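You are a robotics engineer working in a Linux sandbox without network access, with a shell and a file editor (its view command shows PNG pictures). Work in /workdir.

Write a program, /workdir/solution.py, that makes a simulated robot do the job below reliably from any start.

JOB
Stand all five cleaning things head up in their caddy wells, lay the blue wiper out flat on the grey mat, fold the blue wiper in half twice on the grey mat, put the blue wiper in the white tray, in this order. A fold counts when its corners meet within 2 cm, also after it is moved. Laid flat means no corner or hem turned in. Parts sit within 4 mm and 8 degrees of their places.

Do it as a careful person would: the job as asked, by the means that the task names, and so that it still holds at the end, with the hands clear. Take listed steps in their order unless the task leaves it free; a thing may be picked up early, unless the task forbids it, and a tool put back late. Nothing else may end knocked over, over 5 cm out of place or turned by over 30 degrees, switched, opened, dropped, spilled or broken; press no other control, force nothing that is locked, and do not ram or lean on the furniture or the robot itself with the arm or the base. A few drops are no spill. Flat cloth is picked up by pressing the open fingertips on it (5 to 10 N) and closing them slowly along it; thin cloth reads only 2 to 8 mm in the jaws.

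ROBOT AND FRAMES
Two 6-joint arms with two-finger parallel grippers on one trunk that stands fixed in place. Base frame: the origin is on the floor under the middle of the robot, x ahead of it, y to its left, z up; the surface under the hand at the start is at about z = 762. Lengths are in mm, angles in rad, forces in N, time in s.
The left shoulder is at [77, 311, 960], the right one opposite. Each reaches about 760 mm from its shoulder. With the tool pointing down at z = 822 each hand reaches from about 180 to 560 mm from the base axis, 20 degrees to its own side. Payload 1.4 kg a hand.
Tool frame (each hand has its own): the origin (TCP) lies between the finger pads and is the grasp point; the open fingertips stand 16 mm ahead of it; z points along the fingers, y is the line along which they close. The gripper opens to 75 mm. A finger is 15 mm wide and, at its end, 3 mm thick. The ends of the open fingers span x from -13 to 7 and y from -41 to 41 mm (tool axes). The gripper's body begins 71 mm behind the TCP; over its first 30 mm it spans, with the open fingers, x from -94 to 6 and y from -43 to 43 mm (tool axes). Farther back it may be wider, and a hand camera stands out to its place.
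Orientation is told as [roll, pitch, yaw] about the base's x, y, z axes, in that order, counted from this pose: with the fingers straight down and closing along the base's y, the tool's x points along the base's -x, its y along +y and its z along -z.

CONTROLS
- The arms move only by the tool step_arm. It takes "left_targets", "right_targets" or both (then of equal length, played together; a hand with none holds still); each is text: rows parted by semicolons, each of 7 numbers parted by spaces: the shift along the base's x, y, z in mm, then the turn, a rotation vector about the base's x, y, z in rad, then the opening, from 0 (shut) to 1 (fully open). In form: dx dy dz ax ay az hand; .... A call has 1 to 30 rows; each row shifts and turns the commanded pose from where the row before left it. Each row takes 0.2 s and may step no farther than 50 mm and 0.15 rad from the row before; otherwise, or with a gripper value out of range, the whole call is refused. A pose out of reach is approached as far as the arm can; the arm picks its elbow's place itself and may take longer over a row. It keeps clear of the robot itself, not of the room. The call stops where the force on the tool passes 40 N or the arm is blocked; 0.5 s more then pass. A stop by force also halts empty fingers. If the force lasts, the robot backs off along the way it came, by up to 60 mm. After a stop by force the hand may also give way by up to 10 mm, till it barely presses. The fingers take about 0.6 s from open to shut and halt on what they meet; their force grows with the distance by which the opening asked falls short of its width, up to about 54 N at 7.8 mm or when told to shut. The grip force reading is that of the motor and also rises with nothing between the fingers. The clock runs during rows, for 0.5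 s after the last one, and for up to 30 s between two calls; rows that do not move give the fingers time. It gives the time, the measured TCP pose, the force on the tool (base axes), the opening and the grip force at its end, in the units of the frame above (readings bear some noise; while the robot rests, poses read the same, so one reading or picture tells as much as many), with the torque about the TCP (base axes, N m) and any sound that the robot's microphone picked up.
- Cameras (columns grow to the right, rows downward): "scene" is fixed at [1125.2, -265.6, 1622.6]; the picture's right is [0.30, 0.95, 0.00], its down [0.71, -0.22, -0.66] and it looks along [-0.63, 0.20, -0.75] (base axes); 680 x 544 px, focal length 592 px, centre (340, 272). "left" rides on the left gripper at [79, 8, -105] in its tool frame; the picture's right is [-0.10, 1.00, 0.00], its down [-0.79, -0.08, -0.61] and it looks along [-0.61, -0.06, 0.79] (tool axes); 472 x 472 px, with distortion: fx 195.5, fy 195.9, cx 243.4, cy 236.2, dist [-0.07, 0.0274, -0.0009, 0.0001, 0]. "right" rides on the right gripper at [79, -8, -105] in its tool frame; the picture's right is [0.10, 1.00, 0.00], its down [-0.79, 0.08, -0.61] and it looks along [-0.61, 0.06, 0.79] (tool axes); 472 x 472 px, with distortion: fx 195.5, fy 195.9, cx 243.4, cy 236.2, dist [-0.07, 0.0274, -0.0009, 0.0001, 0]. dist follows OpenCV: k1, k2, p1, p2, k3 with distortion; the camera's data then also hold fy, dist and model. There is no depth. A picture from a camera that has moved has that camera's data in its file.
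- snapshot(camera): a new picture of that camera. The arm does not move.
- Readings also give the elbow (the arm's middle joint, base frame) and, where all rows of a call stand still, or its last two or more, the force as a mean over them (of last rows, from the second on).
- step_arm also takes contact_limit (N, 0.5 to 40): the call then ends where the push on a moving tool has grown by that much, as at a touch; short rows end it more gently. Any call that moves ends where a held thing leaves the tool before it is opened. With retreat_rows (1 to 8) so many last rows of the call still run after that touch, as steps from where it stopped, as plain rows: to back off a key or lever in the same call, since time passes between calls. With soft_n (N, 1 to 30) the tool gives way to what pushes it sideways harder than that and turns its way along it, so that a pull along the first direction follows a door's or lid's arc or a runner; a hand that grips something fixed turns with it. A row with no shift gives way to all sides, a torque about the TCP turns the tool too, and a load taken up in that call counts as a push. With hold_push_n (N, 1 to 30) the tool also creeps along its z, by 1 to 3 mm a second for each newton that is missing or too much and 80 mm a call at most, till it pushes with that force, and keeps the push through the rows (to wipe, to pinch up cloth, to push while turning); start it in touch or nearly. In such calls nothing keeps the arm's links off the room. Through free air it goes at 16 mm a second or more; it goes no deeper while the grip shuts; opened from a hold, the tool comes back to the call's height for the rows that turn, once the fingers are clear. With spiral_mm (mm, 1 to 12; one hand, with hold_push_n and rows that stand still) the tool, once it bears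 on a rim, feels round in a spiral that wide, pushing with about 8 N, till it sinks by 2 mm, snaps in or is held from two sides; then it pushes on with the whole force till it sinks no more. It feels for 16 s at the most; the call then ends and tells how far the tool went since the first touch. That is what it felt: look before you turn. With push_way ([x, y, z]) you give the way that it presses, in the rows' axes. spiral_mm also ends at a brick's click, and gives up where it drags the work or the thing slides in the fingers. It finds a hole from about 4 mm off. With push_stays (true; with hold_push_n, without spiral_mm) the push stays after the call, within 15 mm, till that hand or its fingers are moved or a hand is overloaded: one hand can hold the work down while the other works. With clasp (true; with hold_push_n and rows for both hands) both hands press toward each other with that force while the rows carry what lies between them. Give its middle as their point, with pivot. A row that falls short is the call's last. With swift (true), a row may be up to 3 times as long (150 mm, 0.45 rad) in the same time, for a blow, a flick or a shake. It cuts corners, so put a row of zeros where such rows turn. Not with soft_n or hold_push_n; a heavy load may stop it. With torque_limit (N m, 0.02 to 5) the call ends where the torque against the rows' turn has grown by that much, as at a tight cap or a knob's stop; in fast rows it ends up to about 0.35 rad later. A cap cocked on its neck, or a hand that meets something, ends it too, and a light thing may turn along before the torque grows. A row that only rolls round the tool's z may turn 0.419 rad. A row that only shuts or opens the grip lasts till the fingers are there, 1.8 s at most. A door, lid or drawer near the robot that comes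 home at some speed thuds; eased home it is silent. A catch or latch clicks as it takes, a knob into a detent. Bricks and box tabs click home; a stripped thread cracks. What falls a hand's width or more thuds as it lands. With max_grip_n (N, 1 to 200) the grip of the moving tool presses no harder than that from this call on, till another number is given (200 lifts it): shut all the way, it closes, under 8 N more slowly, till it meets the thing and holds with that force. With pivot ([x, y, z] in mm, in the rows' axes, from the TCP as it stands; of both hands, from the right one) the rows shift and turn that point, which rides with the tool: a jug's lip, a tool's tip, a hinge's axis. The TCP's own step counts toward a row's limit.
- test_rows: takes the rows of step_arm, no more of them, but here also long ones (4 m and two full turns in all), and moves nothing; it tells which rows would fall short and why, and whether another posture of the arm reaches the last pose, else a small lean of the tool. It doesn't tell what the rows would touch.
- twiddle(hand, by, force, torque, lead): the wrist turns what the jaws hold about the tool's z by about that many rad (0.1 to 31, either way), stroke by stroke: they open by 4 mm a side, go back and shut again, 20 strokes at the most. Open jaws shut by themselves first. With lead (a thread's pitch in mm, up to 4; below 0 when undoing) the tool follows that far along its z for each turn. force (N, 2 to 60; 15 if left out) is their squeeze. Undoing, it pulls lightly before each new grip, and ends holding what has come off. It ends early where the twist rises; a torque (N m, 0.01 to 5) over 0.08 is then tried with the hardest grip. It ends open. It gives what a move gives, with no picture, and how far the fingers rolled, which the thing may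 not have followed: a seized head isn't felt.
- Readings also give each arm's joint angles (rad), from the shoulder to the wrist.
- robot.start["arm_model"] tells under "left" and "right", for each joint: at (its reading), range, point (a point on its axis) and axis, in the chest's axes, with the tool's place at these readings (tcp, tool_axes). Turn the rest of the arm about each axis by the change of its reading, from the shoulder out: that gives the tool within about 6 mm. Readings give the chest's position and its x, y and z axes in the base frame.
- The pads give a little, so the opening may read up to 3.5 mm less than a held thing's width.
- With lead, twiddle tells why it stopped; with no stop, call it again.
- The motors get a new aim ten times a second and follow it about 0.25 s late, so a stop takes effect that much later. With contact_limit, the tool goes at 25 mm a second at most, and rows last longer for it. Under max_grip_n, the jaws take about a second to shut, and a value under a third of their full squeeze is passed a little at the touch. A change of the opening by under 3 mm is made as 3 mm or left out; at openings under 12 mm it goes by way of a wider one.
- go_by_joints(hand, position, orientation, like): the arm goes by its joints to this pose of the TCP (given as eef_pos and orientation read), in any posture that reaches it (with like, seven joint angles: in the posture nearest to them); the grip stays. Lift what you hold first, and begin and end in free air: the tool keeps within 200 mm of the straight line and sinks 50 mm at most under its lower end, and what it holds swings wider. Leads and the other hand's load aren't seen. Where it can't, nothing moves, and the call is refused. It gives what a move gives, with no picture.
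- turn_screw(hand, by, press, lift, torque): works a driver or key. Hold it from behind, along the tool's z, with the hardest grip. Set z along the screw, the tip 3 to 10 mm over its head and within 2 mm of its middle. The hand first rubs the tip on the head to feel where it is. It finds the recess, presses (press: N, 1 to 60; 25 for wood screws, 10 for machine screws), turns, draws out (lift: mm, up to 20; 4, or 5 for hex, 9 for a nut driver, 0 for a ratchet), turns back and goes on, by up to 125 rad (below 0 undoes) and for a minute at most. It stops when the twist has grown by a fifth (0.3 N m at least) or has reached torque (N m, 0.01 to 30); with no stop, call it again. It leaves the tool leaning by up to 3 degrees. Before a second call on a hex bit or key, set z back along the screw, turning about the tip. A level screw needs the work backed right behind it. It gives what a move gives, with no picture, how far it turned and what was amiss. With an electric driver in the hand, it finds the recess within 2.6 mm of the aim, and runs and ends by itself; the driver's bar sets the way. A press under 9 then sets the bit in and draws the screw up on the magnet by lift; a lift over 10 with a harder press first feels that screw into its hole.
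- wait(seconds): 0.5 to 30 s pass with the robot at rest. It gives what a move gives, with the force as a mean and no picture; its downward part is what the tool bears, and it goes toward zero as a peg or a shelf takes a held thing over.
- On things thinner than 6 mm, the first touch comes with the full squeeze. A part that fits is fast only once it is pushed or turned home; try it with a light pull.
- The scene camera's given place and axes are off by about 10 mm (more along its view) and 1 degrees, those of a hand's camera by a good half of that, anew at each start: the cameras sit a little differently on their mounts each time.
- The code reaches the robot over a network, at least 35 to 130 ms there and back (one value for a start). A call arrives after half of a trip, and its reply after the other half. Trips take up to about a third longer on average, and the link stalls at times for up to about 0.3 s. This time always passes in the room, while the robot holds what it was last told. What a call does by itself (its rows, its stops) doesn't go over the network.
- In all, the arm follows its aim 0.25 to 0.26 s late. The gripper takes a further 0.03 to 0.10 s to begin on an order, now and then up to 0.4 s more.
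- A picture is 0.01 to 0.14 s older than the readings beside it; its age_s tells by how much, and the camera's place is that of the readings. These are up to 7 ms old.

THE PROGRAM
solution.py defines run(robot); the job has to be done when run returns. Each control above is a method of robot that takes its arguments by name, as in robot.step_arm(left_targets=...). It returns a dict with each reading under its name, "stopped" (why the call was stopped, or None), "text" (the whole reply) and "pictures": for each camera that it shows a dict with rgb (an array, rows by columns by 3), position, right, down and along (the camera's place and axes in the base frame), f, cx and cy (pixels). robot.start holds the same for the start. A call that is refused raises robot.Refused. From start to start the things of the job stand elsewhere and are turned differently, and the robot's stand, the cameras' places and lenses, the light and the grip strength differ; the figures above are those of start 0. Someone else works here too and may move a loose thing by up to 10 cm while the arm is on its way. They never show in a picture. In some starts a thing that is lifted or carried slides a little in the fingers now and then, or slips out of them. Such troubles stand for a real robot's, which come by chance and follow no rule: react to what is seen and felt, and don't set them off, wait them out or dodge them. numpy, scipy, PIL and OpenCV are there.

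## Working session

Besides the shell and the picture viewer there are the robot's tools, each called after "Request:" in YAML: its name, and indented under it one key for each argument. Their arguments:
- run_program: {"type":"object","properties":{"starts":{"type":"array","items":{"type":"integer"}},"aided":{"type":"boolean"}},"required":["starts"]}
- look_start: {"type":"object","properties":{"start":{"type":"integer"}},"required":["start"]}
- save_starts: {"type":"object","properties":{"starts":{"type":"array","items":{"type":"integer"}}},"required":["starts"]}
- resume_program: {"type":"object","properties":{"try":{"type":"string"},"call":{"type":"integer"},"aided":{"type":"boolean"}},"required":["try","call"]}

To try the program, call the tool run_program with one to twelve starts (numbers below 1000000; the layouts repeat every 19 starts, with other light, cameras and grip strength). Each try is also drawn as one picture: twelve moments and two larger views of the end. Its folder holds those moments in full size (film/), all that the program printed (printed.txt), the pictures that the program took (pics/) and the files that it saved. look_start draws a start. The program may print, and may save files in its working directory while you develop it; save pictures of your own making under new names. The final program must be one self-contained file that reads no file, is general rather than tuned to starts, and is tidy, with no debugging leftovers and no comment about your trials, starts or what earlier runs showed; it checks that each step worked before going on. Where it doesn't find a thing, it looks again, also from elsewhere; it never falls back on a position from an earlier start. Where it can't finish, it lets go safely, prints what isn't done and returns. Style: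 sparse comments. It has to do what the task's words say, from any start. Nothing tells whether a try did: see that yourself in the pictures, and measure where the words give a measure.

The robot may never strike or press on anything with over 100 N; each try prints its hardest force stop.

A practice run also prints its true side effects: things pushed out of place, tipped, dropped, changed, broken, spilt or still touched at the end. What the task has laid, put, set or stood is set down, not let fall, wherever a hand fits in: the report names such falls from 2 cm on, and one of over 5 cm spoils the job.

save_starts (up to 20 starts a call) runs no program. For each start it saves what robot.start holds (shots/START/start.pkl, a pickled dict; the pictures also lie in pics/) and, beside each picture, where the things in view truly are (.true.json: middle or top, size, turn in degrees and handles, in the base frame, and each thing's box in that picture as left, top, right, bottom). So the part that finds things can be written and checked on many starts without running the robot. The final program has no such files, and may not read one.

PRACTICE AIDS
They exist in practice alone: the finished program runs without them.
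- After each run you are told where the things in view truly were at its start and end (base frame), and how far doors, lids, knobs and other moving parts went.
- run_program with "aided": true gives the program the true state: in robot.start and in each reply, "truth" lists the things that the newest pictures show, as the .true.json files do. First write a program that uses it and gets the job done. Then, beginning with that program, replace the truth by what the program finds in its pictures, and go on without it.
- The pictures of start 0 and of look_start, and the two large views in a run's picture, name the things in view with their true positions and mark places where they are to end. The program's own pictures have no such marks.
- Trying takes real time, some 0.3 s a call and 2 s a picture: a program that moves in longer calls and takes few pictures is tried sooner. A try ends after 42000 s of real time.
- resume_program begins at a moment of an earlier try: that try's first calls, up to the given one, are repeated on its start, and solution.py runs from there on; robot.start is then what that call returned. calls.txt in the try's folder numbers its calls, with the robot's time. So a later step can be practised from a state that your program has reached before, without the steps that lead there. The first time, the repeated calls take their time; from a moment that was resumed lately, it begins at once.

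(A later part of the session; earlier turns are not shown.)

```bash
cd /workdir && cat src/cloth.py
```

```text
SIDE = 294.0
# The fingertips close along `out`; with a share of 1 only the finger on that side travels.
Pinch = namedtuple("Pinch", "point out width share force tilt", defaults=(0.0, 8.5, 0.0))


def upright(yaw):
    return tool_pose((0, 0, 0), yaw)


def yaw_of(T):
    return bearing(level(T[:3, 1])) - np.pi / 2


class Wiper:
    """Spreads, folds and puts away the blue wiper."""

    def __init__(self, rig):
        self.rig, self.left, self.right = rig, rig.left, rig.right
        self.mat = rig.mat.pose[:3, 3]
        self.sheet, self.holds = None, {}
        self.random, self.doubt = np.random.default_rng(0), 0

    def survey(self, z=MAT_TOP):
        self.rig.park(*(arm for arm in self.rig.arms.values() if arm not in self.holds))
        STATE["tag"] = "survey"  #DBG
        self.sheet = Sheet(self.rig.look("scene"), [body for name, body in self.rig.solids.items() if name != "tray"], z)
        report(self)  #DBG
        return self.sheet

    def stances(self, arm, pinch, facing):
        """Ways for this hand to make the pinch, best first: cost and the poses above, at and after it."""
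        found = []
        yaws = bearing(pinch.out) + vec(-1, 1) * np.pi / 2
        for yaw in yaws if facing is None else yaws[np.cos(yaws - facing) > 0]:
            for lean in (0, 0.1, -0.1, 0.2, -0.2, 0.3, -0.3, 0.4, -0.4, 0.5, 0.6, 0.7):
                T = at_tip(pinch.point, rot(pinch.tilt * np.cross(Z, pinch.out)) @ tool_pose((0, 0, 0), yaw, lean, yaw)[:3, :3])
                poses = np.array([shifted(T, 65 * Z), T, shifted(T, -pinch.out * pinch.share * pinch.width / 2)])
                if arm.reaches(poses, 0.08).all() and arm.reaches(arm.pushing(T, -pinch.force * Z), 0) and room(arm.balls(poses, pinch.width), self.rig.solids.values()).min() > 8:
                    found.append((abs(lean) + 0.1 * abs(arm.joints_for(T)[5]), poses))
        return sorted(found, key=lambda stance: stance[0])

    def choose(self, pinches, yaws=None):
        options = [[(cost, arm, poses) for cost, poses in self.stances(arm, pinch, (yaws or {}).get(arm))] for arm, pinch in pinches.items()]
        holding = [arm.balls([arm.aim]) for arm in self.holds if arm not in pinches]
        for choice in sorted(itertools.product(*options), key=lambda choice: sum(option[0] for option in choice)):
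            balls = [arm.balls(poses, 45) for _, arm, poses in choice] + holding
            if len(balls) == 1 or apart(*balls).min() > 22:
                return {arm: poses for _, arm, poses in choice}
        return None

    def approach(self, aim, arms, yaws):
        """Brings the hands over the places that aim(sheet) names, and corrects these by a look from there."""
        rig, wanted = self.rig, lambda: {arm: pinch for arm, pinch in aim(self.sheet).items() if arm in arms}
        pinches = wanted()
        poses = self.choose(pinches, yaws)
        for _ in range(3):
            if not poses:
                raise Trouble("the hands can't get at the blue wiper")
            for arm, pinch in pinches.items():
                rig.travel(arm, poses[arm][0], pinch.width / 75)
            STATE["tag"] = "hover"  #DBG
            for arm, pinch in pinches.items():
                self.sheet.refine(rig.learn(arm), pinch.point)
            planned, pinches = pinches, wanted()
            log("refined", [pinches[arm].point - planned[arm].point for arm in pinches])  #DBG
            poses = self.choose(pinches, {arm: yaw_of(poses[arm][1]) for arm in poses})
            if poses and all(norm(pinches[arm].point - planned[arm].point) < 25 for arm in pinches):
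                return pinches, poses
        raise Trouble("the blue wiper isn't where it was seen")

    def take(self, aim, yaws=None):
        arms = list(aim(self.sheet))
        for harder in range(3):
            pinches, poses = self.approach(aim, arms, yaws)
            self.pinch({arm: pinch._replace(force=pinch.force + harder) for arm, pinch in pinches.items()}, poses)
            arms = [arm for arm in arms if arm.gap < 0.5]
            if not arms:
                return
            for arm in arms:
                del self.holds[arm]
        raise Trouble("the fingers don't get hold of the blue wiper")

    def lower(self, goals, height=12):
        """Comes down to just over the poses; gives how far each hand has to aim aside to get there."""
        above = {arm: shifted(goal, height * Z) for arm, goal in goals.items()}
        self.rig.move(above, 20)
        self.rig.settle(above, 2.0, 2)
        return {arm: level(tip_of(arm.aim) - tip_of(above[arm])) for arm in goals}

    def pinch(self, pinches, poses):
        rig, lags = self.rig, self.lower({arm: poses[arm][1] for arm in poses})
        pushes = {arm: [shifted(arm.pushing(T, -pinch.force * Z), lags[arm]) for T in [poses[arm][1], *between(*poses[arm][1:], 7)]]
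                  for arm, pinch in pinches.items()}
        self.holds.update({arm: (pinches[arm], poses[arm][2]) for arm in poses})
        rig.move({arm: [shifted(poses[arm][1], lags[arm]), pushes[arm][0]] for arm in poses}, 8)
        STATE["tag"] = "pressed"; [(rig.look(arm.side), log("pressed", arm.side, arm.tip - pinches[arm].point, arm.force)) for arm in poses]  #DBG
        for rows in (7, 2, 2):
            closing = {arm: np.linspace(arm.opening, 0, rows + 1)[1:] for arm in poses}
            if rig.play({arm: path[-rows:] for arm, path in pushes.items()}, closing):
                break
        rig.grip({arm: 0.0 for arm in poses})
        rig.move({arm: shifted(poses[arm][2], 25 * Z) for arm in poses}, 12)
        STATE["tag"] = "lifted"; [(rig.look(arm.side), log("lifted", arm.side, "GAP", arm.gap)) for arm in poses]  #DBG

    def check_holds(self):
        if any(arm.gap < 0.5 for arm in self.holds):
            raise Trouble("the fingers don't hold the blue wiper")

    def route(self, goals, speed=20, square=False, starts=None):
        return {arm: leaned(arm, path, square) for arm, path in self.rig.plan(goals, speed, starts).items()}

    def carry(self, goals, speed=20, square=False):
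        paths = self.route(goals, speed, square)
        if not self.rig.allows(paths, -4):
            raise Trouble("there is no room to carry the blue wiper")
        if not self.rig.play(paths):
            raise Trouble("the arms were stopped with the blue wiper")
        self.check_holds()

    def first_allowed(self, options, square=False, margin=10):
        """The first of these lists of poses that the arms can follow."""
        for goals in options:
            if self.rig.allows(self.route(goals, 45, square, {arm: poses[0] for arm, poses in goals.items()}), margin):
                return goals
        raise Trouble("there is no room to lay the blue wiper down")

    def unpinch(self, *arms):
        """Opens the fingers along the surface, which draws the pleat between them flat again."""
        rig, paths, openings = self.rig, {}, {}
        for arm in arms or self.holds:
            pinch, taken = self.holds[arm]
            out = unit(level(arm.aim[:3, :3] @ taken[:3, :3].T @ pinch.out))
            down = shifted(arm.aim, (pinch.point[2] - tip_of(arm.aim)[2]) * Z)
            paths[arm] = [arm.pushing(shifted(down, out * pinch.share * pinch.width * k / 16), -4 * Z) for k in (0, 0, *range(9))]
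            openings[arm] = np.r_[0, 0, np.linspace(0, pinch.width / 75, 9)]
        rig.play(paths, openings)
        STATE["tag"] = "opened"; [rig.look(arm.side) for arm in paths]  #DBG
        self.withdraw(*paths)

    def withdraw(self, *arms):
        self.rig.play(self.route({arm: shifted(arm.aim, 60 * Z) for arm in arms}, 15))
        for arm in arms:
            del self.holds[arm]

    def let_go(self):
        """Leaves the wiper to one hand, which lays it down over the mat."""
        rig, arms = self.rig, sorted(self.holds, key=lambda arm: (arm.gap > 0.5, -arm.sign))
        for arm in arms:
            if arm is arms[-1] and arm.gap > 0.5 and arm.tip[2] > MAT_TOP + 40:
                spots = (vec(0, -30, max(arm.tip[2] - MAT_TOP, 200)), vec(-20, 60, 60), vec(-30, 130, 12))
                rig.play(self.route({arm: [at_tip(self.place() + spot * vec(1, arm.sign, 1), upright(0)) for spot in spots]}, 25))
            rig.grip({arm: 0.5}, 3)
            rig.play(self.route({arm: shifted(arm.aim, vec(0, 30 * arm.sign, 50))}, 15))
            del self.holds[arm]
            rig.park(arm)

    def tighten(self, square, slack=14):
        """Moves the hands apart until the cloth between them is taut; gives their distance."""
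        for _ in range(14):
            way = unit(level(self.left.tip - self.right.tip))
            self.carry({arm: shifted(arm.aim, way * arm.sign * 8) for arm in self.holds}, square=square)
            span = norm(self.left.tip - self.right.tip)
            if norm(tip_of(self.left.aim) - tip_of(self.right.aim)) - span > slack:
                break
        log("span %.0f" % span, self.left.force, self.right.force)  #DBG
        return span

    @staticmethod
    def at_corner(corner, depth=42):
        return Pinch(corner.point + depth * corner.inward, np.cross(Z, corner.inward), 50)

    def trail_out(self):
        """Lifts the wiper by a corner with the right hand and trails it to the right; the corner opposite lies bare at the left."""
        arm = self.right
        tips = sorted(self.sheet.corners, key=lambda corner: 25 * corner.angle - corner.point[1] + self.random.normal(0, self.doubt))
        for tip in tips:
            yaws = {arm: bearing(-tip.inward)}
            if self.choose({arm: self.at_corner(tip)}, yaws):
                break
        judge(self, "drag", tip.point)  #DBG
        self.take(lambda sheet: {arm: self.at_corner(sheet.corner_near(tip.point))}, yaws)
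        first = min(self.mat[1] + 110, 120)
        steps = ((-160, 400, 0.6), (10, 415, 0.2), (-70, 375, -0.2), (-340, 50, -1.2), (-380, 20, -1.2), (-440, 12, -1.2))
        trail = self.first_allowed({arm: [arm.aim, shifted(arm.aim, 120 * Z)]
                                    + [at_tip(vec(self.mat[0] - back, first - less + y, MAT_TOP + z), upright(yaw)) for y, z, yaw in steps]}
                                   for less in (0, 30, 60) for back in (80, 110, 140))
        self.carry(trail, 25)

    def lay(self, way, yaws, square, aside=(0, 0)):
        """Hangs the wiper taut between the hands and draws it down on the mat, going ahead (1) or back (-1)."""
        def poses(spots, span):
            splays = [np.interp(spot[2] - MAT_TOP, (40, 250), (0, 0.25)) for spot in spots]
            return {arm: [at_tip(spot + arm.sign * span / 2 * Y, rot(-arm.sign * splay * X) @ upright(yaws[arm])[:3, :3])
                          for spot, splay in zip(spots, splays)] for arm in yaws}

        span, middle = norm(self.left.tip - self.right.tip), vec(400, self.mat[1] - 15, MAT_TOP)
        rises = (poses([middle + vec(dx, 0, z), middle + 320 * Z], span) for z in (200, 120) for dx in (0, 50, -50))
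        rise = self.first_allowed(({arm: [arm.aim, shifted(arm.aim, 50 * Z), *path] for arm, path in rise.items()} for rise in rises), square, 0)
        self.carry(rise, 25, square)
        span = self.tighten(square)
        STATE["tag"] = "hang"; self.rig.look("scene")  #DBG
        shifts = ((0, 0), (15, 0), (-15, 0), (0, -15), (30, 0), (-30, 0), (-15, -25), (15, -25), (0, -50))
        steps = lambda drag: ((SIDE + drag, SIDE + 2), (SIDE + drag - 70, SIDE - 26), (drag - 10, 45), (drag - 45, 20), (0, 6))
        lays = self.first_allowed((poses([self.place(dx, dy) + vec(*aside, 0) + vec(way * (SIDE / 2 - 10 - back), 0, z) for back, z in steps(drag)], span)
                                   for drag in (100, 80, 60) for dx, dy in shifts), square, 5)
        self.carry(lays, 20, square)
        STATE["tag"] = "down"; self.rig.look("scene")  #DBG

    @staticmethod
    def along_edge(sheet, corner, run, way):
        """A pinch on the edge this far from a corner, going counter-clockwise (1) or clockwise (-1)."""
        ahead = sheet.ring[(corner.index + way * int(max(run, 80) / sheet.CELL)) % len(sheet.ring)]
        along = unit(ahead - corner.point)
        inward = way * np.cross(Z, along)
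        return Pinch(sheet.edge_point(corner.point + run * along, -inward) + 11 * inward, -along, 45, run < 60)

    def lay_doubled(self):
        """Hangs the wiper from a line beside its diagonal, which lays it doubled with one whole hem bare."""
        left, right = self.left, self.right
        self.trail_out()
        tip = max(self.survey().corners, key=lambda corner: corner.point[1] - 15 * corner.angle)
        judge(self, "tip", tip.point)  #DBG
        self.take(lambda sheet: {left: self.along_edge(sheet, sheet.corner_near(tip.point), 70, 1)})
        turn = np.pi / 2 - bearing(left.tip - right.tip)
        self.lay(-1, {right: np.clip(yaw_of(right.aim), -1.1, 1.1), left: np.clip(wrap(yaw_of(left.aim) + turn), -1.9, 1.1)}, False,
                 (np.clip(430 - self.mat[0], -30, 0), np.clip(-0.5 * self.mat[1], -20, 20) - 20))
        self.unpinch()

    def place(self, dx=0, dy=0):
        """Where on the mat the wiper is to lie: within easy reach, and away from the caddy."""
        caddy = self.rig.solids["caddy"]
        crowded = caddy.gap(self.mat + np.outer(np.linspace(-150, 150, 7), X) + vec(0, SIDE / 2, 10)).min() < 110
        return self.mat + vec(np.clip(430 - self.mat[0], -15, 15) + dx, (-28 if crowded else np.clip(-self.mat[1], -12, 12)) + dy, 0)

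    def pair(self, first, second):
        """Pinches at two points that close along the line between them."""
        right, left = sorted((first, second), key=lambda point: point[1])
        share = np.clip((norm(left - right) - 165) / 45, 0, 1)
        return {self.right: Pinch(right, unit(right - left), 45, share), self.left: Pinch(left, unit(left - right), 45, share)}

    def at_hem(self, sheet, first, second):
        """Pinches on the edge between two corners, which follow each other counter-clockwise."""
        first, second = (sheet.corner_near(point).point for point in (first, second))
        along = unit(second - first)
        edges = [sheet.edge_point(point, np.cross(along, Z)) for point in (first + 31 * along, second - 31 * along)]
        return self.pair(*(edge + 11 * np.cross(Z, along) for edge in edges))

    def can_pinch(self, pinches):
        return self.choose(pinches, dict.fromkeys(pinches, 0.0)) is not None

    def hems(self, trailed, doubled):
        """Pairs of corners that may be the ends of a hem, the likeliest first. What trailed farthest is a true corner."""
        sheet, found = self.sheet, []
        for a, b in itertools.permutations(sheet.corners, 2):
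            along, edge = b.point - a.point, sheet.stretch(a.index, b.index)
            bulge = np.cross(edge - a.point, unit(along))[:, 2]
            if 200 < norm(along) < SIDE + 30 and len(edge) * sheet.CELL < 1.4 * norm(along) and abs(unit(along)[1]) > 0.4:
                lags = (sheet.ring @ trailed).max() - np.array([a.point, b.point]) @ trailed
                cost = (abs(norm(along) - SIDE) / 50 + bulge.max() / 15 - bulge.min() / 40 + lags.min() / 30 + lags.max() / 200
                        + sum(max(0, corner.angle - 1.7) for corner in (a, b)) * 2 + doubled * (along[0] > 0))
                found.append((cost, a.point, b.point))
        return sorted(found, key=lambda hem: hem[0])

    def on_mat(self, margin=0):
        return (np.abs(apply(inv(self.rig.mat.pose), self.sheet.ring)[:, :2]) < MAT_HALF - margin).all()

    def nearer_first(self, point):
        return sorted(self.rig.arms.values(), key=lambda arm: -arm.sign * point[1])

    def examine(self, corners):
        """Improves the outline round these corners by a close look at each."""
        rig = self.rig
        for corner in sorted(corners, key=lambda corner: -corner[0]):
            arm = self.nearer_first(corner)[0]
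            far = corner[0] > self.sheet.middle[0]
            goals = (leaned(arm, at_tip(corner + vec(-20 if far else 75, 0, z), upright(0)))[0] for z in (60, 100, 140))
            goal = next((goal for goal in goals if room(arm.balls([goal], 75), rig.solids.values()).min() > 12), None)
            if goal is not None:
                if apart(arm.balls([goal], 75), rig.other(arm).balls([rig.other(arm).aim])).min() < 60:
                    rig.park(rig.other(arm))
                rig.travel(arm, goal, 1.0)
                STATE["tag"] = "examine"  #DBG
                self.sheet.refine(rig.learn(arm), corner, 130)

    def stance(self, pinch, arms):
        return next(((arm, stances[0][1]) for arm in arms if (stances := self.stances(arm, pinch, None))), (None, None))

    def iron(self, corner, out, reach):
        """Pins the cloth with one finger, sweeps a turned-up corner outward with the other and presses it down."""
        rig, width, tilt = self.rig, min(75, reach - 6), 0.15
        pinch = Pinch(corner - (reach - width / 2 - 9) * out, out, width, 1 + 18 / width, 4, -tilt)
        arm, poses = self.stance(pinch, self.nearer_first(corner))
        if not arm:
            return
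        _, end, begin = poses
        rig.park(rig.other(arm))
        rig.travel(arm, leaned(arm, shifted(begin, 65 * Z))[0], 0.0)
        STATE["tag"] = "hover"; rig.look(arm.side)  #DBG
        lag = self.lower({arm: begin}, 25)[arm]
        swept = shifted(end, width / 2 * tilt * Z)
        flat = at_tip(tip_of(end), rot((tilt + 0.03) * np.cross(Z, out)) @ end[:3, :3])
        pushes = [arm.pushing(T, -pinch.force * Z) for T in [begin, begin, *between(begin, swept, 8), *between(swept, flat, 3), flat, flat]]
        path = np.array([shifted(T, lag) for T in [*between(shifted(begin, 25 * Z), begin, 3), *pushes]])
        rig.play({arm: leaned(arm, path, True, 0.02)}, {arm: np.r_[[0] * 4, np.linspace(0, 1, 9), [1] * 5] * width / 75})
        STATE["tag"] = "opened"; rig.look(arm.side); log("ironed", arm.tip - tip_of(flat), arm.force)  #DBG
        rig.play(self.route({arm: shifted(arm.aim, 65 * Z)}, 15))

    def flaws(self):
        """How far the spread wiper is from flat: in size, along its hems, and at each corner as seen from two sides."""
        blunt = self.sheet.misfit(SIDE, SIDE)[2]
        self.examine(self.sheet.quad())
        size, stray, closer = self.sheet.misfit(SIDE, SIDE)
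        log("NOTE flaws", round(size), round(stray), blunt.round(), closer.round(), "true", miss_of(self))  #DBG
        return size, stray, np.sort([blunt, closer], 0)

    def across(self, sheet, share):
        """Pinches on the left and right hems, this share of the way from the near corners to the far ones."""
        corners, pinches = sheet.quad(), {}
        for arm, near, far in ((self.right, *corners[:2]), (self.left, *corners[:1:-1])):
            along = unit(far - near)
            out = arm.sign * np.cross(Z, along)
            pinches[arm] = Pinch(sheet.edge_point(near + share * (far - near), out) - 12 * out, along, 42)
        return pinches

    def lay_ridge(self, share):
        """Lifts the wiper by a line from left to right and lays it down doubled along that line, which comes to lie nearest."""
        yaws = {arm: -arm.sign * np.pi / 2 for arm in (self.right, self.left)}
        self.take(lambda sheet: self.across(sheet, share), yaws)
        drop, span, middle = share * SIDE, norm(self.left.tip - self.right.tip), (self.left.tip + self.right.tip) / 2

        def poses(spots, span):
            tilts = [np.interp(spot[2] - MAT_TOP, (30, 120), (0.7, 0)) for spot in spots]
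            return {arm: [at_tip(spot + arm.sign * span / 2 * Y, rot(-tilt * Y) @ tool_pose((0, 0, 0), yaw, 0.3, yaw)[:3, :3])
                          for spot, tilt in zip(spots, tilts)] for arm, yaw in yaws.items()}

        self.carry(poses([vec(*middle[:2], MAT_TOP + drop + 10)], span), 20)
        span = self.tighten(False, 9)
        STATE["tag"] = "hang"; self.rig.look("scene")  #DBG
        end = vec(max(self.mat[0] - 170, 315), self.place()[1] + STATE.get("aside", 0), MAT_TOP)
        steps = lambda drag: ((drop + drag, drop + 5), (drop + drag - 80, drop - 24), (drag - 35, 40), (drag - 70, 20), (0, 7))
        self.carry(self.first_allowed((poses([end + vec(dx + back, dy, z) for back, z in steps(drag)], span)
                                       for drag in (110, 95, 80) for dx in (0, 15, 30) for dy in (0, -15, 15)), False, 4), 18)
        STATE["tag"] = "down"; self.rig.look("scene"); [self.rig.look(a.side) for a in yaws]  #DBG
        slides = {arm: [arm.aim, *between(arm.aim, shifted(arm.aim, vec(0, 45 * arm.sign, 7)), 6)] for arm in yaws}
        self.rig.play(slides, {arm: np.linspace(0.12, 0.22, 7) for arm in yaws})
        self.withdraw(*yaws)

    def fold_over(self, tilt=0.2):
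        """Scoops up both layers at one end of the strip and carries them over to the other end."""
        rig = self.rig

        def end_of(sheet, side):
            corners = sheet.quad()
            (near, far), out = corners[:1:-1] if side > 0 else corners[:2], side * unit(corners[2:].sum(0) - corners[:2].sum(0))
            return sheet.edge_point(near + 0.57 * (far - near), out), out

        def scoop(sheet):
            edge, out = end_of(sheet, 1)
            return Pinch(edge - 15 * out, out, 44, 1, 10, 0.04)

        def arc(T):
            (edge, out), (goal, _) = end_of(self.sheet, 1), end_of(self.sheet, -1)
            span, way = norm(goal - edge) - 25 - 20 * (tilt - 0.2), unit(goal - edge)
            steps = ((45, 45, 0), (80, 80, 0), (span / 2 + 20, 100, 0.2), (span - 50, 65, 0.6), (span - 20, 35, 1), (span, 14, 1), (span + 40, 16, 1))
            return [at_tip(edge + run * way + z * Z, rot(share * tilt * np.cross(Z, way)) @ T[:3, :3]) for run, z, share in steps]

        arm, _ = self.stance(scoop(self.sheet), STATE.get("folders", (self.right, self.left)))
        self.take(lambda sheet: {arm: scoop(sheet)})
        if arm.gap < 2.4:
            log("NOTE one layer")  #DBG
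        path = arc(self.holds[arm][1])
        self.carry({arm: path[:-1]}, 15)
        STATE["tag"] = "down"; rig.look("scene"); rig.look(arm.side)  #DBG
        rig.grip({arm: 0.15}, 2)
        rig.play(self.route({arm: path[-1]}, 8))
        self.withdraw(arm)

    def pat(self, point, out):
        """Presses a curled edge outward and down."""
        pinch = Pinch(point, np.cross(Z, out), 0, 0, 9)
        arm, poses = self.stance(pinch, self.nearer_first(point))
        if arm:
            self.rig.travel(arm, leaned(arm, shifted(poses[0], -25 * out))[0], 0.0)
            down = [shifted(poses[1], 28 * Z - 18 * out), shifted(poses[1], 13 * Z - 5 * out), shifted(poses[1], 4 * Z)]
            self.rig.play({arm: self.rig.plan({arm: down}, 10)[arm] + [arm.pushing(poses[1], (0, 0, -pinch.force))] * 7})
            self.rig.play(self.route({arm: poses[0]}, 12))

    def put_away(self):
        """Squeezes the stack of corners, which keeps them together, and trails the packet into the tray."""
        rig, arm, tray, depth = self.rig, self.right, self.rig.solids["tray"].pose, 30

        def squeeze(sheet):
            corner = sheet.quad()[1]
            out = unit(corner - sheet.middle)
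            return {arm: Pinch(corner - depth * out, np.cross(Z, out), 75)}

        out = unit(self.sheet.quad()[1] - self.sheet.middle)
        self.take(squeeze, {arm: bearing(out)})
        start, floor = tip_of(self.holds[arm][1]), vec(*tray[:2, 3], TABLE + 4)
        at = lambda point, way: at_tip(point, upright(bearing(way)))
        rise = [at(start + 70 * Z - 25 * out, out), at(start + 215 * Z - 110 * out, out)]
        ways = sorted((heading(bearing(tray[:3, 0]) + k * np.pi / 4) for k in (1, 3, 5, 7)), key=lambda way: -way @ out)
        steps = ((170, 215), (160, 170), (90, 100), (30, 35), (0, 6))
        near = unit(level(arm.chain.base - floor))
        self.carry(self.first_allowed(({arm: [arm.aim, *rise] + [at(floor + nearer * near + (SIDE / 8 ** 0.5 - depth - back) * way + z * Z, way) for back, z in steps]}
                                       for nearer in (0, 12, 24) for way in ways), False, 0), 18)
        STATE["tag"] = "down"; rig.look("scene"); rig.look(arm.side)  #DBG
        rig.grip({arm: 0.8}, 4)
        self.withdraw(arm)

    def lay_square(self, trailed, doubled):
        """Lays the wiper by the hem that trailed; gives the side that trails now."""
        log("hems", [(round(float(h[0]), 1), h[1][:2], h[2][:2]) for h in self.hems(trailed, doubled)[:3]])  #DBG
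        for _, first, second in self.hems(trailed, doubled):
            if self.can_pinch(self.at_hem(self.sheet, first, second)):
                judge(self, "hem", first, second)  #DBG
                yaws = {self.right: 0.0, self.left: 0.0}
                self.take(lambda sheet: self.at_hem(sheet, first, second), yaws)
                way = np.sign(second[1] - first[1])
                self.lay(way, yaws, True)
                self.unpinch()
                return -way * X
        return None

    def tidy(self):
        """Irons curled corners; tells whether the wiper then lies flat, and whether a corner is turned under."""
        size, stray, (least, most) = self.flaws()
        if most.max() > 9:
            for corner, blunt in zip(self.sheet.quad(), most):
                if blunt > 9:
                    self.iron(corner, unit(corner - self.sheet.middle), np.clip(2 * blunt + 15, 52, 81))
            self.survey()
            size, stray, (least, most) = self.flaws()
        under = least.max() > 10 or most.max() > 17
        return size < 11 and stray < 9 and not under and self.on_mat(), under

    def spread(self, trailed=None, lays=0):
        for _ in range(STATE.get("steps", 10)):
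            try:
                self.survey()
                checkpoint(self.rig, "spread", trailed=trailed, lays=lays)  #DBG
                flat, under = self.tidy() if max(self.sheet.misfit(SIDE, SIDE)[:2]) < 22 else (False, False)
                if flat:
                    return
                if under:
                    self.lay_ridge(0.69)
                    trailed, lays = X, 0
                elif trailed is None or lays > 3:
                    self.lay_doubled()
                    trailed, lays = X, 0
                else:
                    trailed, lays = self.lay_square(trailed, not lays), lays + 1
            except Trouble as trouble:
                log("TROUBLE", trouble, why())  #DBG
                trailed = None if self.holds else trailed
                self.let_go()
            self.doubt = 60
        self.survey()
        raise Trouble("the blue wiper could not be laid flat")
```

```bash
cd /workdir && cat src/geom.py src/kin.py src/arm.py src/space.py src/models.py
```

```text
import itertools
from collections import namedtuple

import cv2
import numpy as np
from scipy import ndimage, optimize
from scipy.spatial.transform import Rotation

X, Y, Z = np.eye(3)
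TOOL_DOWN = np.diag([-1.0, 1.0, -1.0])
SIDES = ("left", "right")


def vec(*values):
    return np.array(values, float)


def norm(v):
    return float(np.linalg.norm(v))


def unit(v):
    v = np.asarray(v, float)
    return v / np.maximum(np.linalg.norm(v, axis=-1, keepdims=True), 1e-9)


def rot(rotvec):
    return cv2.Rodrigues(np.asarray(rotvec, float))[0]


def rotvec(R):
    return Rotation.from_matrix(R[:3, :3]).as_rotvec()


def wrap(angle, period=2 * np.pi):
    return (angle + period / 2) % period - period / 2


def heading(angle):
    return vec(np.cos(angle), np.sin(angle), 0)


def bearing(v):
    return float(np.arctan2(v[1], v[0]))


def pose(p=(0, 0, 0), R=None):
    T = np.eye(4)
    T[:3, 3] = p
    if R is not None:
        T[:3, :3] = R
    return T


def inv(T):
    return pose(-T[:3, :3].T @ T[:3, 3], T[:3, :3].T)


def apply(T, points):
    return np.asarray(points, float) @ T[:3, :3].T + T[:3, 3]


def shifted(T, shift):
    return pose(T[:3, 3] + shift, T[:3, :3])


def nudged(T, twist):
    """T shifted by twist[:3] and turned about its own origin by twist[3:]."""
    return pose(T[:3, 3] + twist[:3], rot(twist[3:]) @ T[:3, :3])


def twist_between(A, B):
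    return np.r_[B[:3, 3] - A[:3, 3], rotvec(B[:3, :3] @ A[:3, :3].T)]


def tool_pose(p, yaw=0.0, lean=0.0, way=0.0):
    """Fingers down, turned by yaw, then leaned so that they point toward the heading `way`."""
    return pose(p, rot(lean * np.cross(heading(way), Z)) @ rot(yaw * Z) @ TOOL_DOWN)
def turns(axis, angles):
    """Rotation matrices about one axis for an array of angles."""
    K = np.cross(np.eye(3), axis)
    angles = np.asarray(angles, float)[..., None, None]
    return np.eye(3) + np.sin(angles) * K + (1 - np.cos(angles)) * (K @ K)


class Chain:
    """Kinematics of an arm with a base turn, three parallel joints and two crossing wrist joints."""

    JOINTS = [0, 1, 3, 4, 5, 6]

    def __init__(self, start, side):
        model = start["arm_model"][side]
        chest = pose(start["chest position"])
        pick = lambda key: np.array(model[key], float)[self.JOINTS]
        self.at, self.range = pick("at"), pick("range")
        self.point, self.axis = apply(chest, pick("point")), unit(pick("axis"))
        R = Rotation.from_matrix(np.array(model["tool_axes"], float).T).as_matrix()
        self.tool = chest @ pose(model["tcp"], R)
        self.base = self.point[0]
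        self.outward = np.cross(self.axis[1], Z)
        wrist = self.point[4] + self.axis[4] * ((self.point[5] - self.point[4]) @ self.axis[4])
        self.wrist = apply(inv(self.tool), wrist)
        self.links = self.in_plane(np.array([*self.point[1:4], wrist]))

    def in_plane(self, points):
        """Height plus i times reach: a turn of the parallel joints is then a complex factor."""
        return points[..., 2] + 1j * ((points - self.base) @ self.outward)

    def frames(self, q):
        """Tool pose, joint points and joint axes for joint angles (..., 6)."""
        q = np.asarray(q, float)
        R, t = np.broadcast_to(np.eye(3), q.shape[:-1] + (3, 3)), np.zeros(3)
        points, axes = [], []
        for j in range(6):
            points.append(R @ self.point[j] + t)
            axes.append(R @ self.axis[j])
            R = R @ turns(self.axis[j], q[..., j] - self.at[j])
            t = points[j] - R @ self.point[j]
        T = np.zeros(q.shape[:-1] + (4, 4))
        T[..., :3, :3], T[..., :3, 3], T[..., 3, 3] = R, t, 1
        return T @ self.tool, np.stack(points, -2), np.stack(axes, -2)

    def forward(self, q):
        return self.frames(q)[0]

    def inverse(self, T):
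        """Joint angles (elbow up) for tool poses (..., 4, 4); beyond its reach the elbow's is far out of range."""
        R = T[..., :3, :3]
        wrist = R @ self.wrist + T[..., :3, 3] - self.base
        swing = wrap(np.arctan2(wrist[..., 1], wrist[..., 0]) - bearing(self.outward))
        M = turns(Z, -swing) @ R @ self.tool[:3, :3].T
        across, fifth, sixth = self.axis[1], self.axis[4], self.axis[5]
        aim = M @ sixth
        slope, level = across @ np.cross(fifth, sixth), across @ sixth
        sway = np.arcsin(np.clip(aim @ across * np.sign(slope), -1, 1)) - np.arctan(level / slope)
        flat = lambda v: v[..., 2] + 1j * (v @ self.outward)
        pitch = np.angle(flat(aim) / flat(turns(fifth, sway) @ sixth))
        spun = np.swapaxes(turns(across, pitch) @ turns(fifth, sway), -1, -2) @ M @ fifth
        roll = np.arctan2(spun @ np.cross(sixth, fifth), spun @ fifth)
        upper, fore, last = np.diff(self.links)
        span = (wrist[..., 2] + self.base[2] + 1j * np.hypot(wrist[..., 0], wrist[..., 1])
                - last * np.exp(1j * pitch) - self.links[0])
        cosine = (np.abs(span) ** 2 - abs(upper) ** 2 - abs(fore) ** 2) / (2 * abs(upper) * abs(fore))
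        elbow = np.arccos(np.clip(cosine, -1, 1)) - np.angle(fore / upper)
        shoulder = np.angle(span / (upper + fore * np.exp(1j * elbow)))
        q = self.at + np.stack([swing * self.axis[0, 2], shoulder, elbow - np.clip(cosine - 1, 0, 0.2) * 5,
                                pitch - shoulder - elbow, sway, roll], -1)
        middle = self.range.mean(1)
        return middle + wrap(q - middle)

    def margin(self, q):
        """How far the joints are from their ends; a nearly straight elbow counts as one."""
        low = self.range[:, 0] + vec(0, 0, 0.25, 0, 0.1, 0)
        high = self.range[:, 1] - vec(0, 0, 0, 0, 0.1, 0)
        return np.minimum(q - low, high - q).min(-1)

    def loads(self, q):
        """Rough gravity torques on the joints, N m."""
        T, points, axes = self.frames(q)
        hand = T[..., :3, :3] @ vec(-45, 0, -90) + T[..., :3, 3]
        centres = np.concatenate([(points[..., 1:5, :] + points[..., 2:6, :]) / 2, hand[..., None, :]], -2)
        weights = vec(11.8, 8.8, 4.4, 3.9, 6.9) * (np.arange(1, 6) >= np.arange(6)[:, None])
        moments = weights @ centres - weights.sum(1)[:, None] * points
        return (np.cross(moments, -Z) * axes).sum(-1) / 1000
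FINGERTIP, TIP = vec(5.1, 39.1, 16.0), vec(2, 0, 15)
# A finger is a triangular plate. Along the tool's z: its far edge and its half thickness.
FINGER = [(13.5, -9, 2), (8, -13, 2.5), (1, -19, 3.2), (-7, -26, 4.2), (-16, -35, 5.6), (-27, -48, 7.7),
          (-40, -66, 10.2), (-58, -94, 13.5)]


def hand_balls(gap):
    """Balls (x, y, z, radius) that fill the hand, in the tool frame."""
    balls = [(x, way * (gap / 2 + r), z, r) for z, edge, r in FINGER for way in (-1, 1)
             for x in np.linspace(edge + r, 7 - r, 5)]
    balls += [(x, y, -87, 18) for x in (-82, -57, -32, -8) for y in (-28, 0, 28)]
    balls += [(-44, 0, z, 31) for z in (-110, -140, -170, -200)]
    return np.array(balls + [(5, 0, -123, 7), (25, 0, -123, 7), (45, 0, -123, 7), (81, 0, -121, 23)], float)


def finger_corners(gap, way):
    """Corners of a solid a little larger than one finger, in the tool frame."""
    sections = [(17.5, -6, 2)] + FINGER
    return np.array([(x, way * (gap / 2 + y), z) for z, edge, r in sections for x in (edge - 1, 9) for y in (-2, 2 * r + 2)])


class Arm:
    """One arm, with a model of how its true pose departs from the readings, learned from its camera."""

    # Joint offsets, base shift and turn, camera shift and turn, sag, play.
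    USUAL = np.r_[np.zeros(10), np.radians(-0.6), np.zeros(7), np.radians([0.05, 0.08, 0.4, 0.21, 0.17])]
    DOUBT = np.r_[np.radians([0.5, 0.5, 0.8, 4, 3, 4]), 18, 10, 4, np.radians([0.25, 0.6, 1.2]),
                  4, 4, 9, np.radians([0.45] * 3), np.radians([0.03, 0.06, 0.2, 0.15, 0.12])]
    STIFFNESS = vec(80, 80, 80, 10, 10, 10)

    def __init__(self, start, side):
        self.side, self.sign = side, 1 if side == "left" else -1
        self.chain = Chain(start, side)
        self.error, self.doubt = self.USUAL.copy(), np.diag(self.DOUBT ** 2)
        self.sightings, self.tips = [], []
        self.opening = 1.0
        self.take(start)
        self.command = self.reading
        self.mount = inv(self.reading) @ View(start["pictures"][side]).told
        self.calibrate()

    def take(self, reply):
        get = lambda key: np.array(reply[f"{self.side}_{key}"], float)
        self.reading = pose(get("eef_pos"), Rotation.from_euler("xyz", get("orientation")).as_matrix() @ TOOL_DOWN)
        self.joints = self.chain.inverse(self.reading)
        self.force, self.gap, self.squeeze = get("contact_force"), float(get("finger_gap")), float(get("finger_force"))

    def slack(self, q, error):
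        loads = self.chain.loads(q)
        slack = error[:6] + loads * np.r_[0, error[18:21], 0, 0]
        return slack + np.tanh(loads * 10) * np.r_[0, 0, 0, error[21:23], 0]

    def footing(self, error):
        return nudged(pose(self.chain.base), error[6:12]) @ pose(-self.chain.base)

    def tool_at(self, q, error=None):
        error = self.error if error is None else error
        return self.footing(error) @ self.chain.forward(q + self.slack(q, error))

    def true_mount(self, error=None):
        return self.mount @ nudged(np.eye(4), (self.error if error is None else error)[12:18])

    def joints_for(self, T):
        q = self.chain.inverse(inv(self.footing(self.error)) @ T)
        return q - self.slack(q - self.slack(q, self.error), self.error)

    def pushing(self, T, force):
        """The aim at which the soft joints make the tool, held up at T, push with this force."""
        q = self.joints_for(T)
        tool, points, axes = self.chain.frames(q)
        torques = (np.cross(apply(tool, TIP) - points, force) * axes).sum(1) / 1000
        return self.tool_at(q + torques / self.STIFFNESS)

    def reaches(self, T, margin=0.04):
        return self.chain.margin(self.joints_for(np.asarray(T))) > margin

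    def balls(self, T, gap=None):
        """Centres and radii of balls that fill the hand and the arm at tool poses T."""
        hand = hand_balls(self.gap if gap is None else gap)
        T = np.asarray(T)
        points = self.chain.frames(self.joints_for(T))[1]
        links = [points[..., j, :] * (1 - f) + points[..., j + 1, :] * f for j in (1, 2) for f in (0.2, 0.4, 0.6, 0.8, 1)]
        links = np.stack(links + [points[..., 4, :], points[..., 0, :]], -2) + self.error[6:9]
        centres = hand[:, :3] @ np.swapaxes(T[..., :3, :3], -1, -2) + T[..., None, :3, 3]
        return np.concatenate([centres, links], -2), np.r_[hand[:, 3], [44] * 10, 60, 50]

    @property
    def pose(self):
        return self.tool_at(self.joints)

    @property
    def aim(self):
        return self.tool_at(self.chain.inverse(self.command))

    @property
    def tip(self):
        return apply(self.pose, TIP)

    def camera_spread(self, q):
        camera = lambda error: self.tool_at(q, error) @ self.true_mount(error)
        now = camera(self.error)
        J = np.array([twist_between(now, camera(self.error + step)) for step in np.diag(self.DOUBT) * 0.01]).T
        J /= self.DOUBT * 0.01
        return J @ self.doubt @ J.T + spread_of(0.7, 0.15)

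    def add_sighting(self, view, q):
        noise = spread_of(0.4, 0.1)
        values, vectors = np.linalg.eigh(view.info @ np.linalg.inv(np.eye(6) + noise @ view.info))
        self.sightings.append((q, view.pose, (vectors * np.sqrt(np.maximum(values, 0))).T))

    def add_fingertips(self, view):
        """Measures the points of the open fingers where they stand against the mat."""
        for way in (-1, 1):
            point = FINGERTIP * vec(1, way, 1)
            u, v = np.round(view.pixels(apply(inv(self.true_mount()), point))).astype(int)
            patch = view.image[v - 24:v + 25, u - 22:u + 23].mean(2)
            dark = cv2.resize(patch, None, fx=4, fy=4, interpolation=cv2.INTER_CUBIC) < 0.68 * np.median(patch[:8])
            rows = np.flatnonzero(dark.any(1))
            if len(rows) and 8 < rows[0] < 170 and np.median(view.map("mat")[v - 24:v + 4, u - 22:u + 23]) > 0.7:
                columns = np.nonzero(dark[rows[0]:rows[0] + 8])[1]
                if np.ptp(columns) < 32:
                    apex = (vec(columns.mean(), rows[0] - 0.5) + 0.5) / 4 - 0.5 + (u - 22, v - 24)
                    self.tips.append((point, apex, view.pixels))

    def calibrate(self):
        # In the middle of its field the grasp point is read nearly right, however the hand is tilted.
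        middle = tool_pose((400, 280 * self.sign, 850))
        blank = (self.chain.inverse(middle), np.eye(4), np.zeros((6, 6)))
        q, seen, roots = (np.array(column) for column in zip(blank, *self.sightings))

        def misses(scaled):
            error = self.USUAL + scaled * self.DOUBT
            mount, tools = self.true_mount(error), self.tool_at(q, error)
            cameras = tools @ mount
            turn = Rotation.from_matrix(cameras[:, :3, :3] @ seen[:, :3, :3].transpose(0, 2, 1)).as_rotvec()
            twist = np.c_[cameras[:, :3, 3] - seen[:, :3, 3], turn]
            tips = [(pixels(apply(inv(mount), point)) - apex) / 0.6 for point, apex, pixels in self.tips]
            return np.r_[(roots @ twist[..., None]).ravel(), np.ravel(tips), (tools[0] - middle)[:3, 3] / 6, scaled]

        first = (self.error - self.USUAL) / self.DOUBT
        fit = optimize.least_squares(misses, first, loss="soft_l1", f_scale=2.5, max_nfev=15)
        self.error = self.USUAL + fit.x * self.DOUBT
        self.doubt = np.linalg.inv(fit.jac.T @ fit.jac + 0.1 * np.eye(len(first))) * np.outer(self.DOUBT, self.DOUBT)
def apart(first, second):
    """Least distance between two arms' balls, for each of their poses."""
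    (a, ra), (b, rb) = ((centres[..., radii > 3.5, :], radii[radii > 3.5]) for centres, radii in (first, second))
    squares = (a ** 2).sum(-1)[..., None] + (b ** 2).sum(-1)[..., None, :] - 2 * a @ np.swapaxes(b, -1, -2)
    return (np.sqrt(np.maximum(squares, 0)) - ra[:, None] - rb).min((-1, -2))


def room(balls, solids):
    """Least distance of the balls from the robot's trunk and these bodies, for each pose."""
    centres, radii = balls
    gaps = [(BEAM.gap(centres[..., :-12, :]) - radii[:-12]).min(-1) - 8, BEAM.gap(centres[..., -13, :]) - 48]
    for solid in solids:
        near = np.linalg.norm(centres - solid.pose[:3, 3], axis=-1) < radii + solid.shape.length + solid.shape.radius + 40
        gap = np.full(near.shape, 200.0)
        gap[near] = solid.gap(centres[near])
        gaps.append((gap - radii).min(-1))
    return np.min(gaps, 0)


def level(v):
    return np.asarray(v) * vec(1, 1, 0)


def tip_of(T):
    return T[..., :3, :3] @ TIP + T[..., :3, 3]


def at_tip(tip, R):
    """Tool poses of orientation R that have the fingertips at this point."""
    place = tip - R[..., :3, :3] @ TIP
    T = np.zeros(place.shape[:-1] + (4, 4))
    T[..., :3, :3], T[..., :3, 3], T[..., 3, 3] = R[..., :3, :3], place, 1
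    return T


def leaned(arm, path, square=False, margin=0.1):
    """The poses, leaned outward no more than the arm's reach asks; if square, only about the line of the fingertips."""
    path = np.reshape(path, (-1, 4, 4))
    tips = tip_of(path)
    axes = -path[:, :3, 1] if square else np.cross(unit(level(tips - arm.chain.base)), Z)

    def by(leans):
        turned = Rotation.from_rotvec((axes * leans[..., None]).reshape(-1, 3)).as_matrix()
        return at_tip(tips, turned.reshape(leans.shape + (3, 3)) @ path[:, :3, :3])

    leans = np.arange(0, 1.5, 0.05)
    margins = arm.chain.margin(arm.joints_for(by(np.tile(leans[:, None], len(path)))))
    least = leans[(np.minimum(margins, margin) - leans[:, None] * 1e-3).argmax(0)]
    if len(path) > 2:
        least[:-1] = ndimage.uniform_filter1d(ndimage.maximum_filter1d(least, 3), 3)[:-1]
    return by(least)
TABLE, MAT_TOP = 760.0, 761.2
MAT_HALF = vec(195.3, 200.3)
CADDY_HALF, CADDY_TOP = (106.0, 29.0), 34.2
# Each well's place along the caddy and its half size.
WELLS = {"alcohol dispenser": (-76.0, 22.5), "swab tube": (-24.0, 15.5), "flux pen": (14.0, 7.9),
         "board brush": (48.0, (10.7, 6.7)), "gel bottle": (86.0, 11.7)}
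SHAPES = {
    "alcohol dispenser": Shape([(0, 34.7, 22.2, 22.2, "white"), (34.7, 60.3, 22, 22, "green"),
                                (60.3, 64, 22.2, 22.2, "white"), (64, 72, 22.2, 15, "white"),
                                (72, 86, 14, 14, None), (86, 92, 15, 18, None)]),
    "swab tube": Shape([(0, 35, 15, 15, "frosted"), (35, 67.8, 15.2, 15.2, "orange"), (67.8, 71, 15, 15, None),
                        (71, 85, 15.5, 15.5, "orange")]),
    "flux pen": Shape([(0.5, 88.3, 7.5, 7.5, "yellow"), (88.3, 119, 7.5, 6.7, "black")]),
    "board brush": Shape([(0, 98, (10, 5), (10, 5), "black"), (98, 109.5, (10, 5), (10, 5), None),
                          (109.5, 128, (9.3, 5), (9.3, 5), "bristle")]),
    "gel bottle": Shape([(0, 32.7, 11, 11, "blue"), (32.7, 54.9, 11.3, 11.3, "white"), (54.9, 62.7, 11, 8.3, "blue"),
                         (62.7, 73.2, 6.7, 6.7, "white"), (73.2, 88, 3, 2, None)]),
}


def mat_shape():
    shape = Shape([(-2, 0, MAT_HALF, MAT_HALF, None)], step=9, beside="table")
    shape.add_rim(shape.ring(MAT_HALF, 0), "mat")
    return shape


def caddy_shape():
    shape = Shape([(0, CADDY_TOP, CADDY_HALF, CADDY_HALF, None)], step=4)
    shape.add_rim(shape.ring(CADDY_HALF, CADDY_TOP), "slate")
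    for place, half in WELLS.values():
        shape.add_rim(Shape([(0, 1, half, half, None)]).ring(half, CADDY_TOP) + place * X, "slate", hole=True)
    return shape


MAT, CADDY = mat_shape(), caddy_shape()
TRAY = Shape([(0, 25, (109, 109), (110, 110), "tray")], step=8, hollow=Shape([(-50, 80, (102, 102), (102, 102), None)]))
BEAM = Body(Shape([(0, 62, (160, 434), (160, 434), None)]), pose((0, 0, 794)))
```

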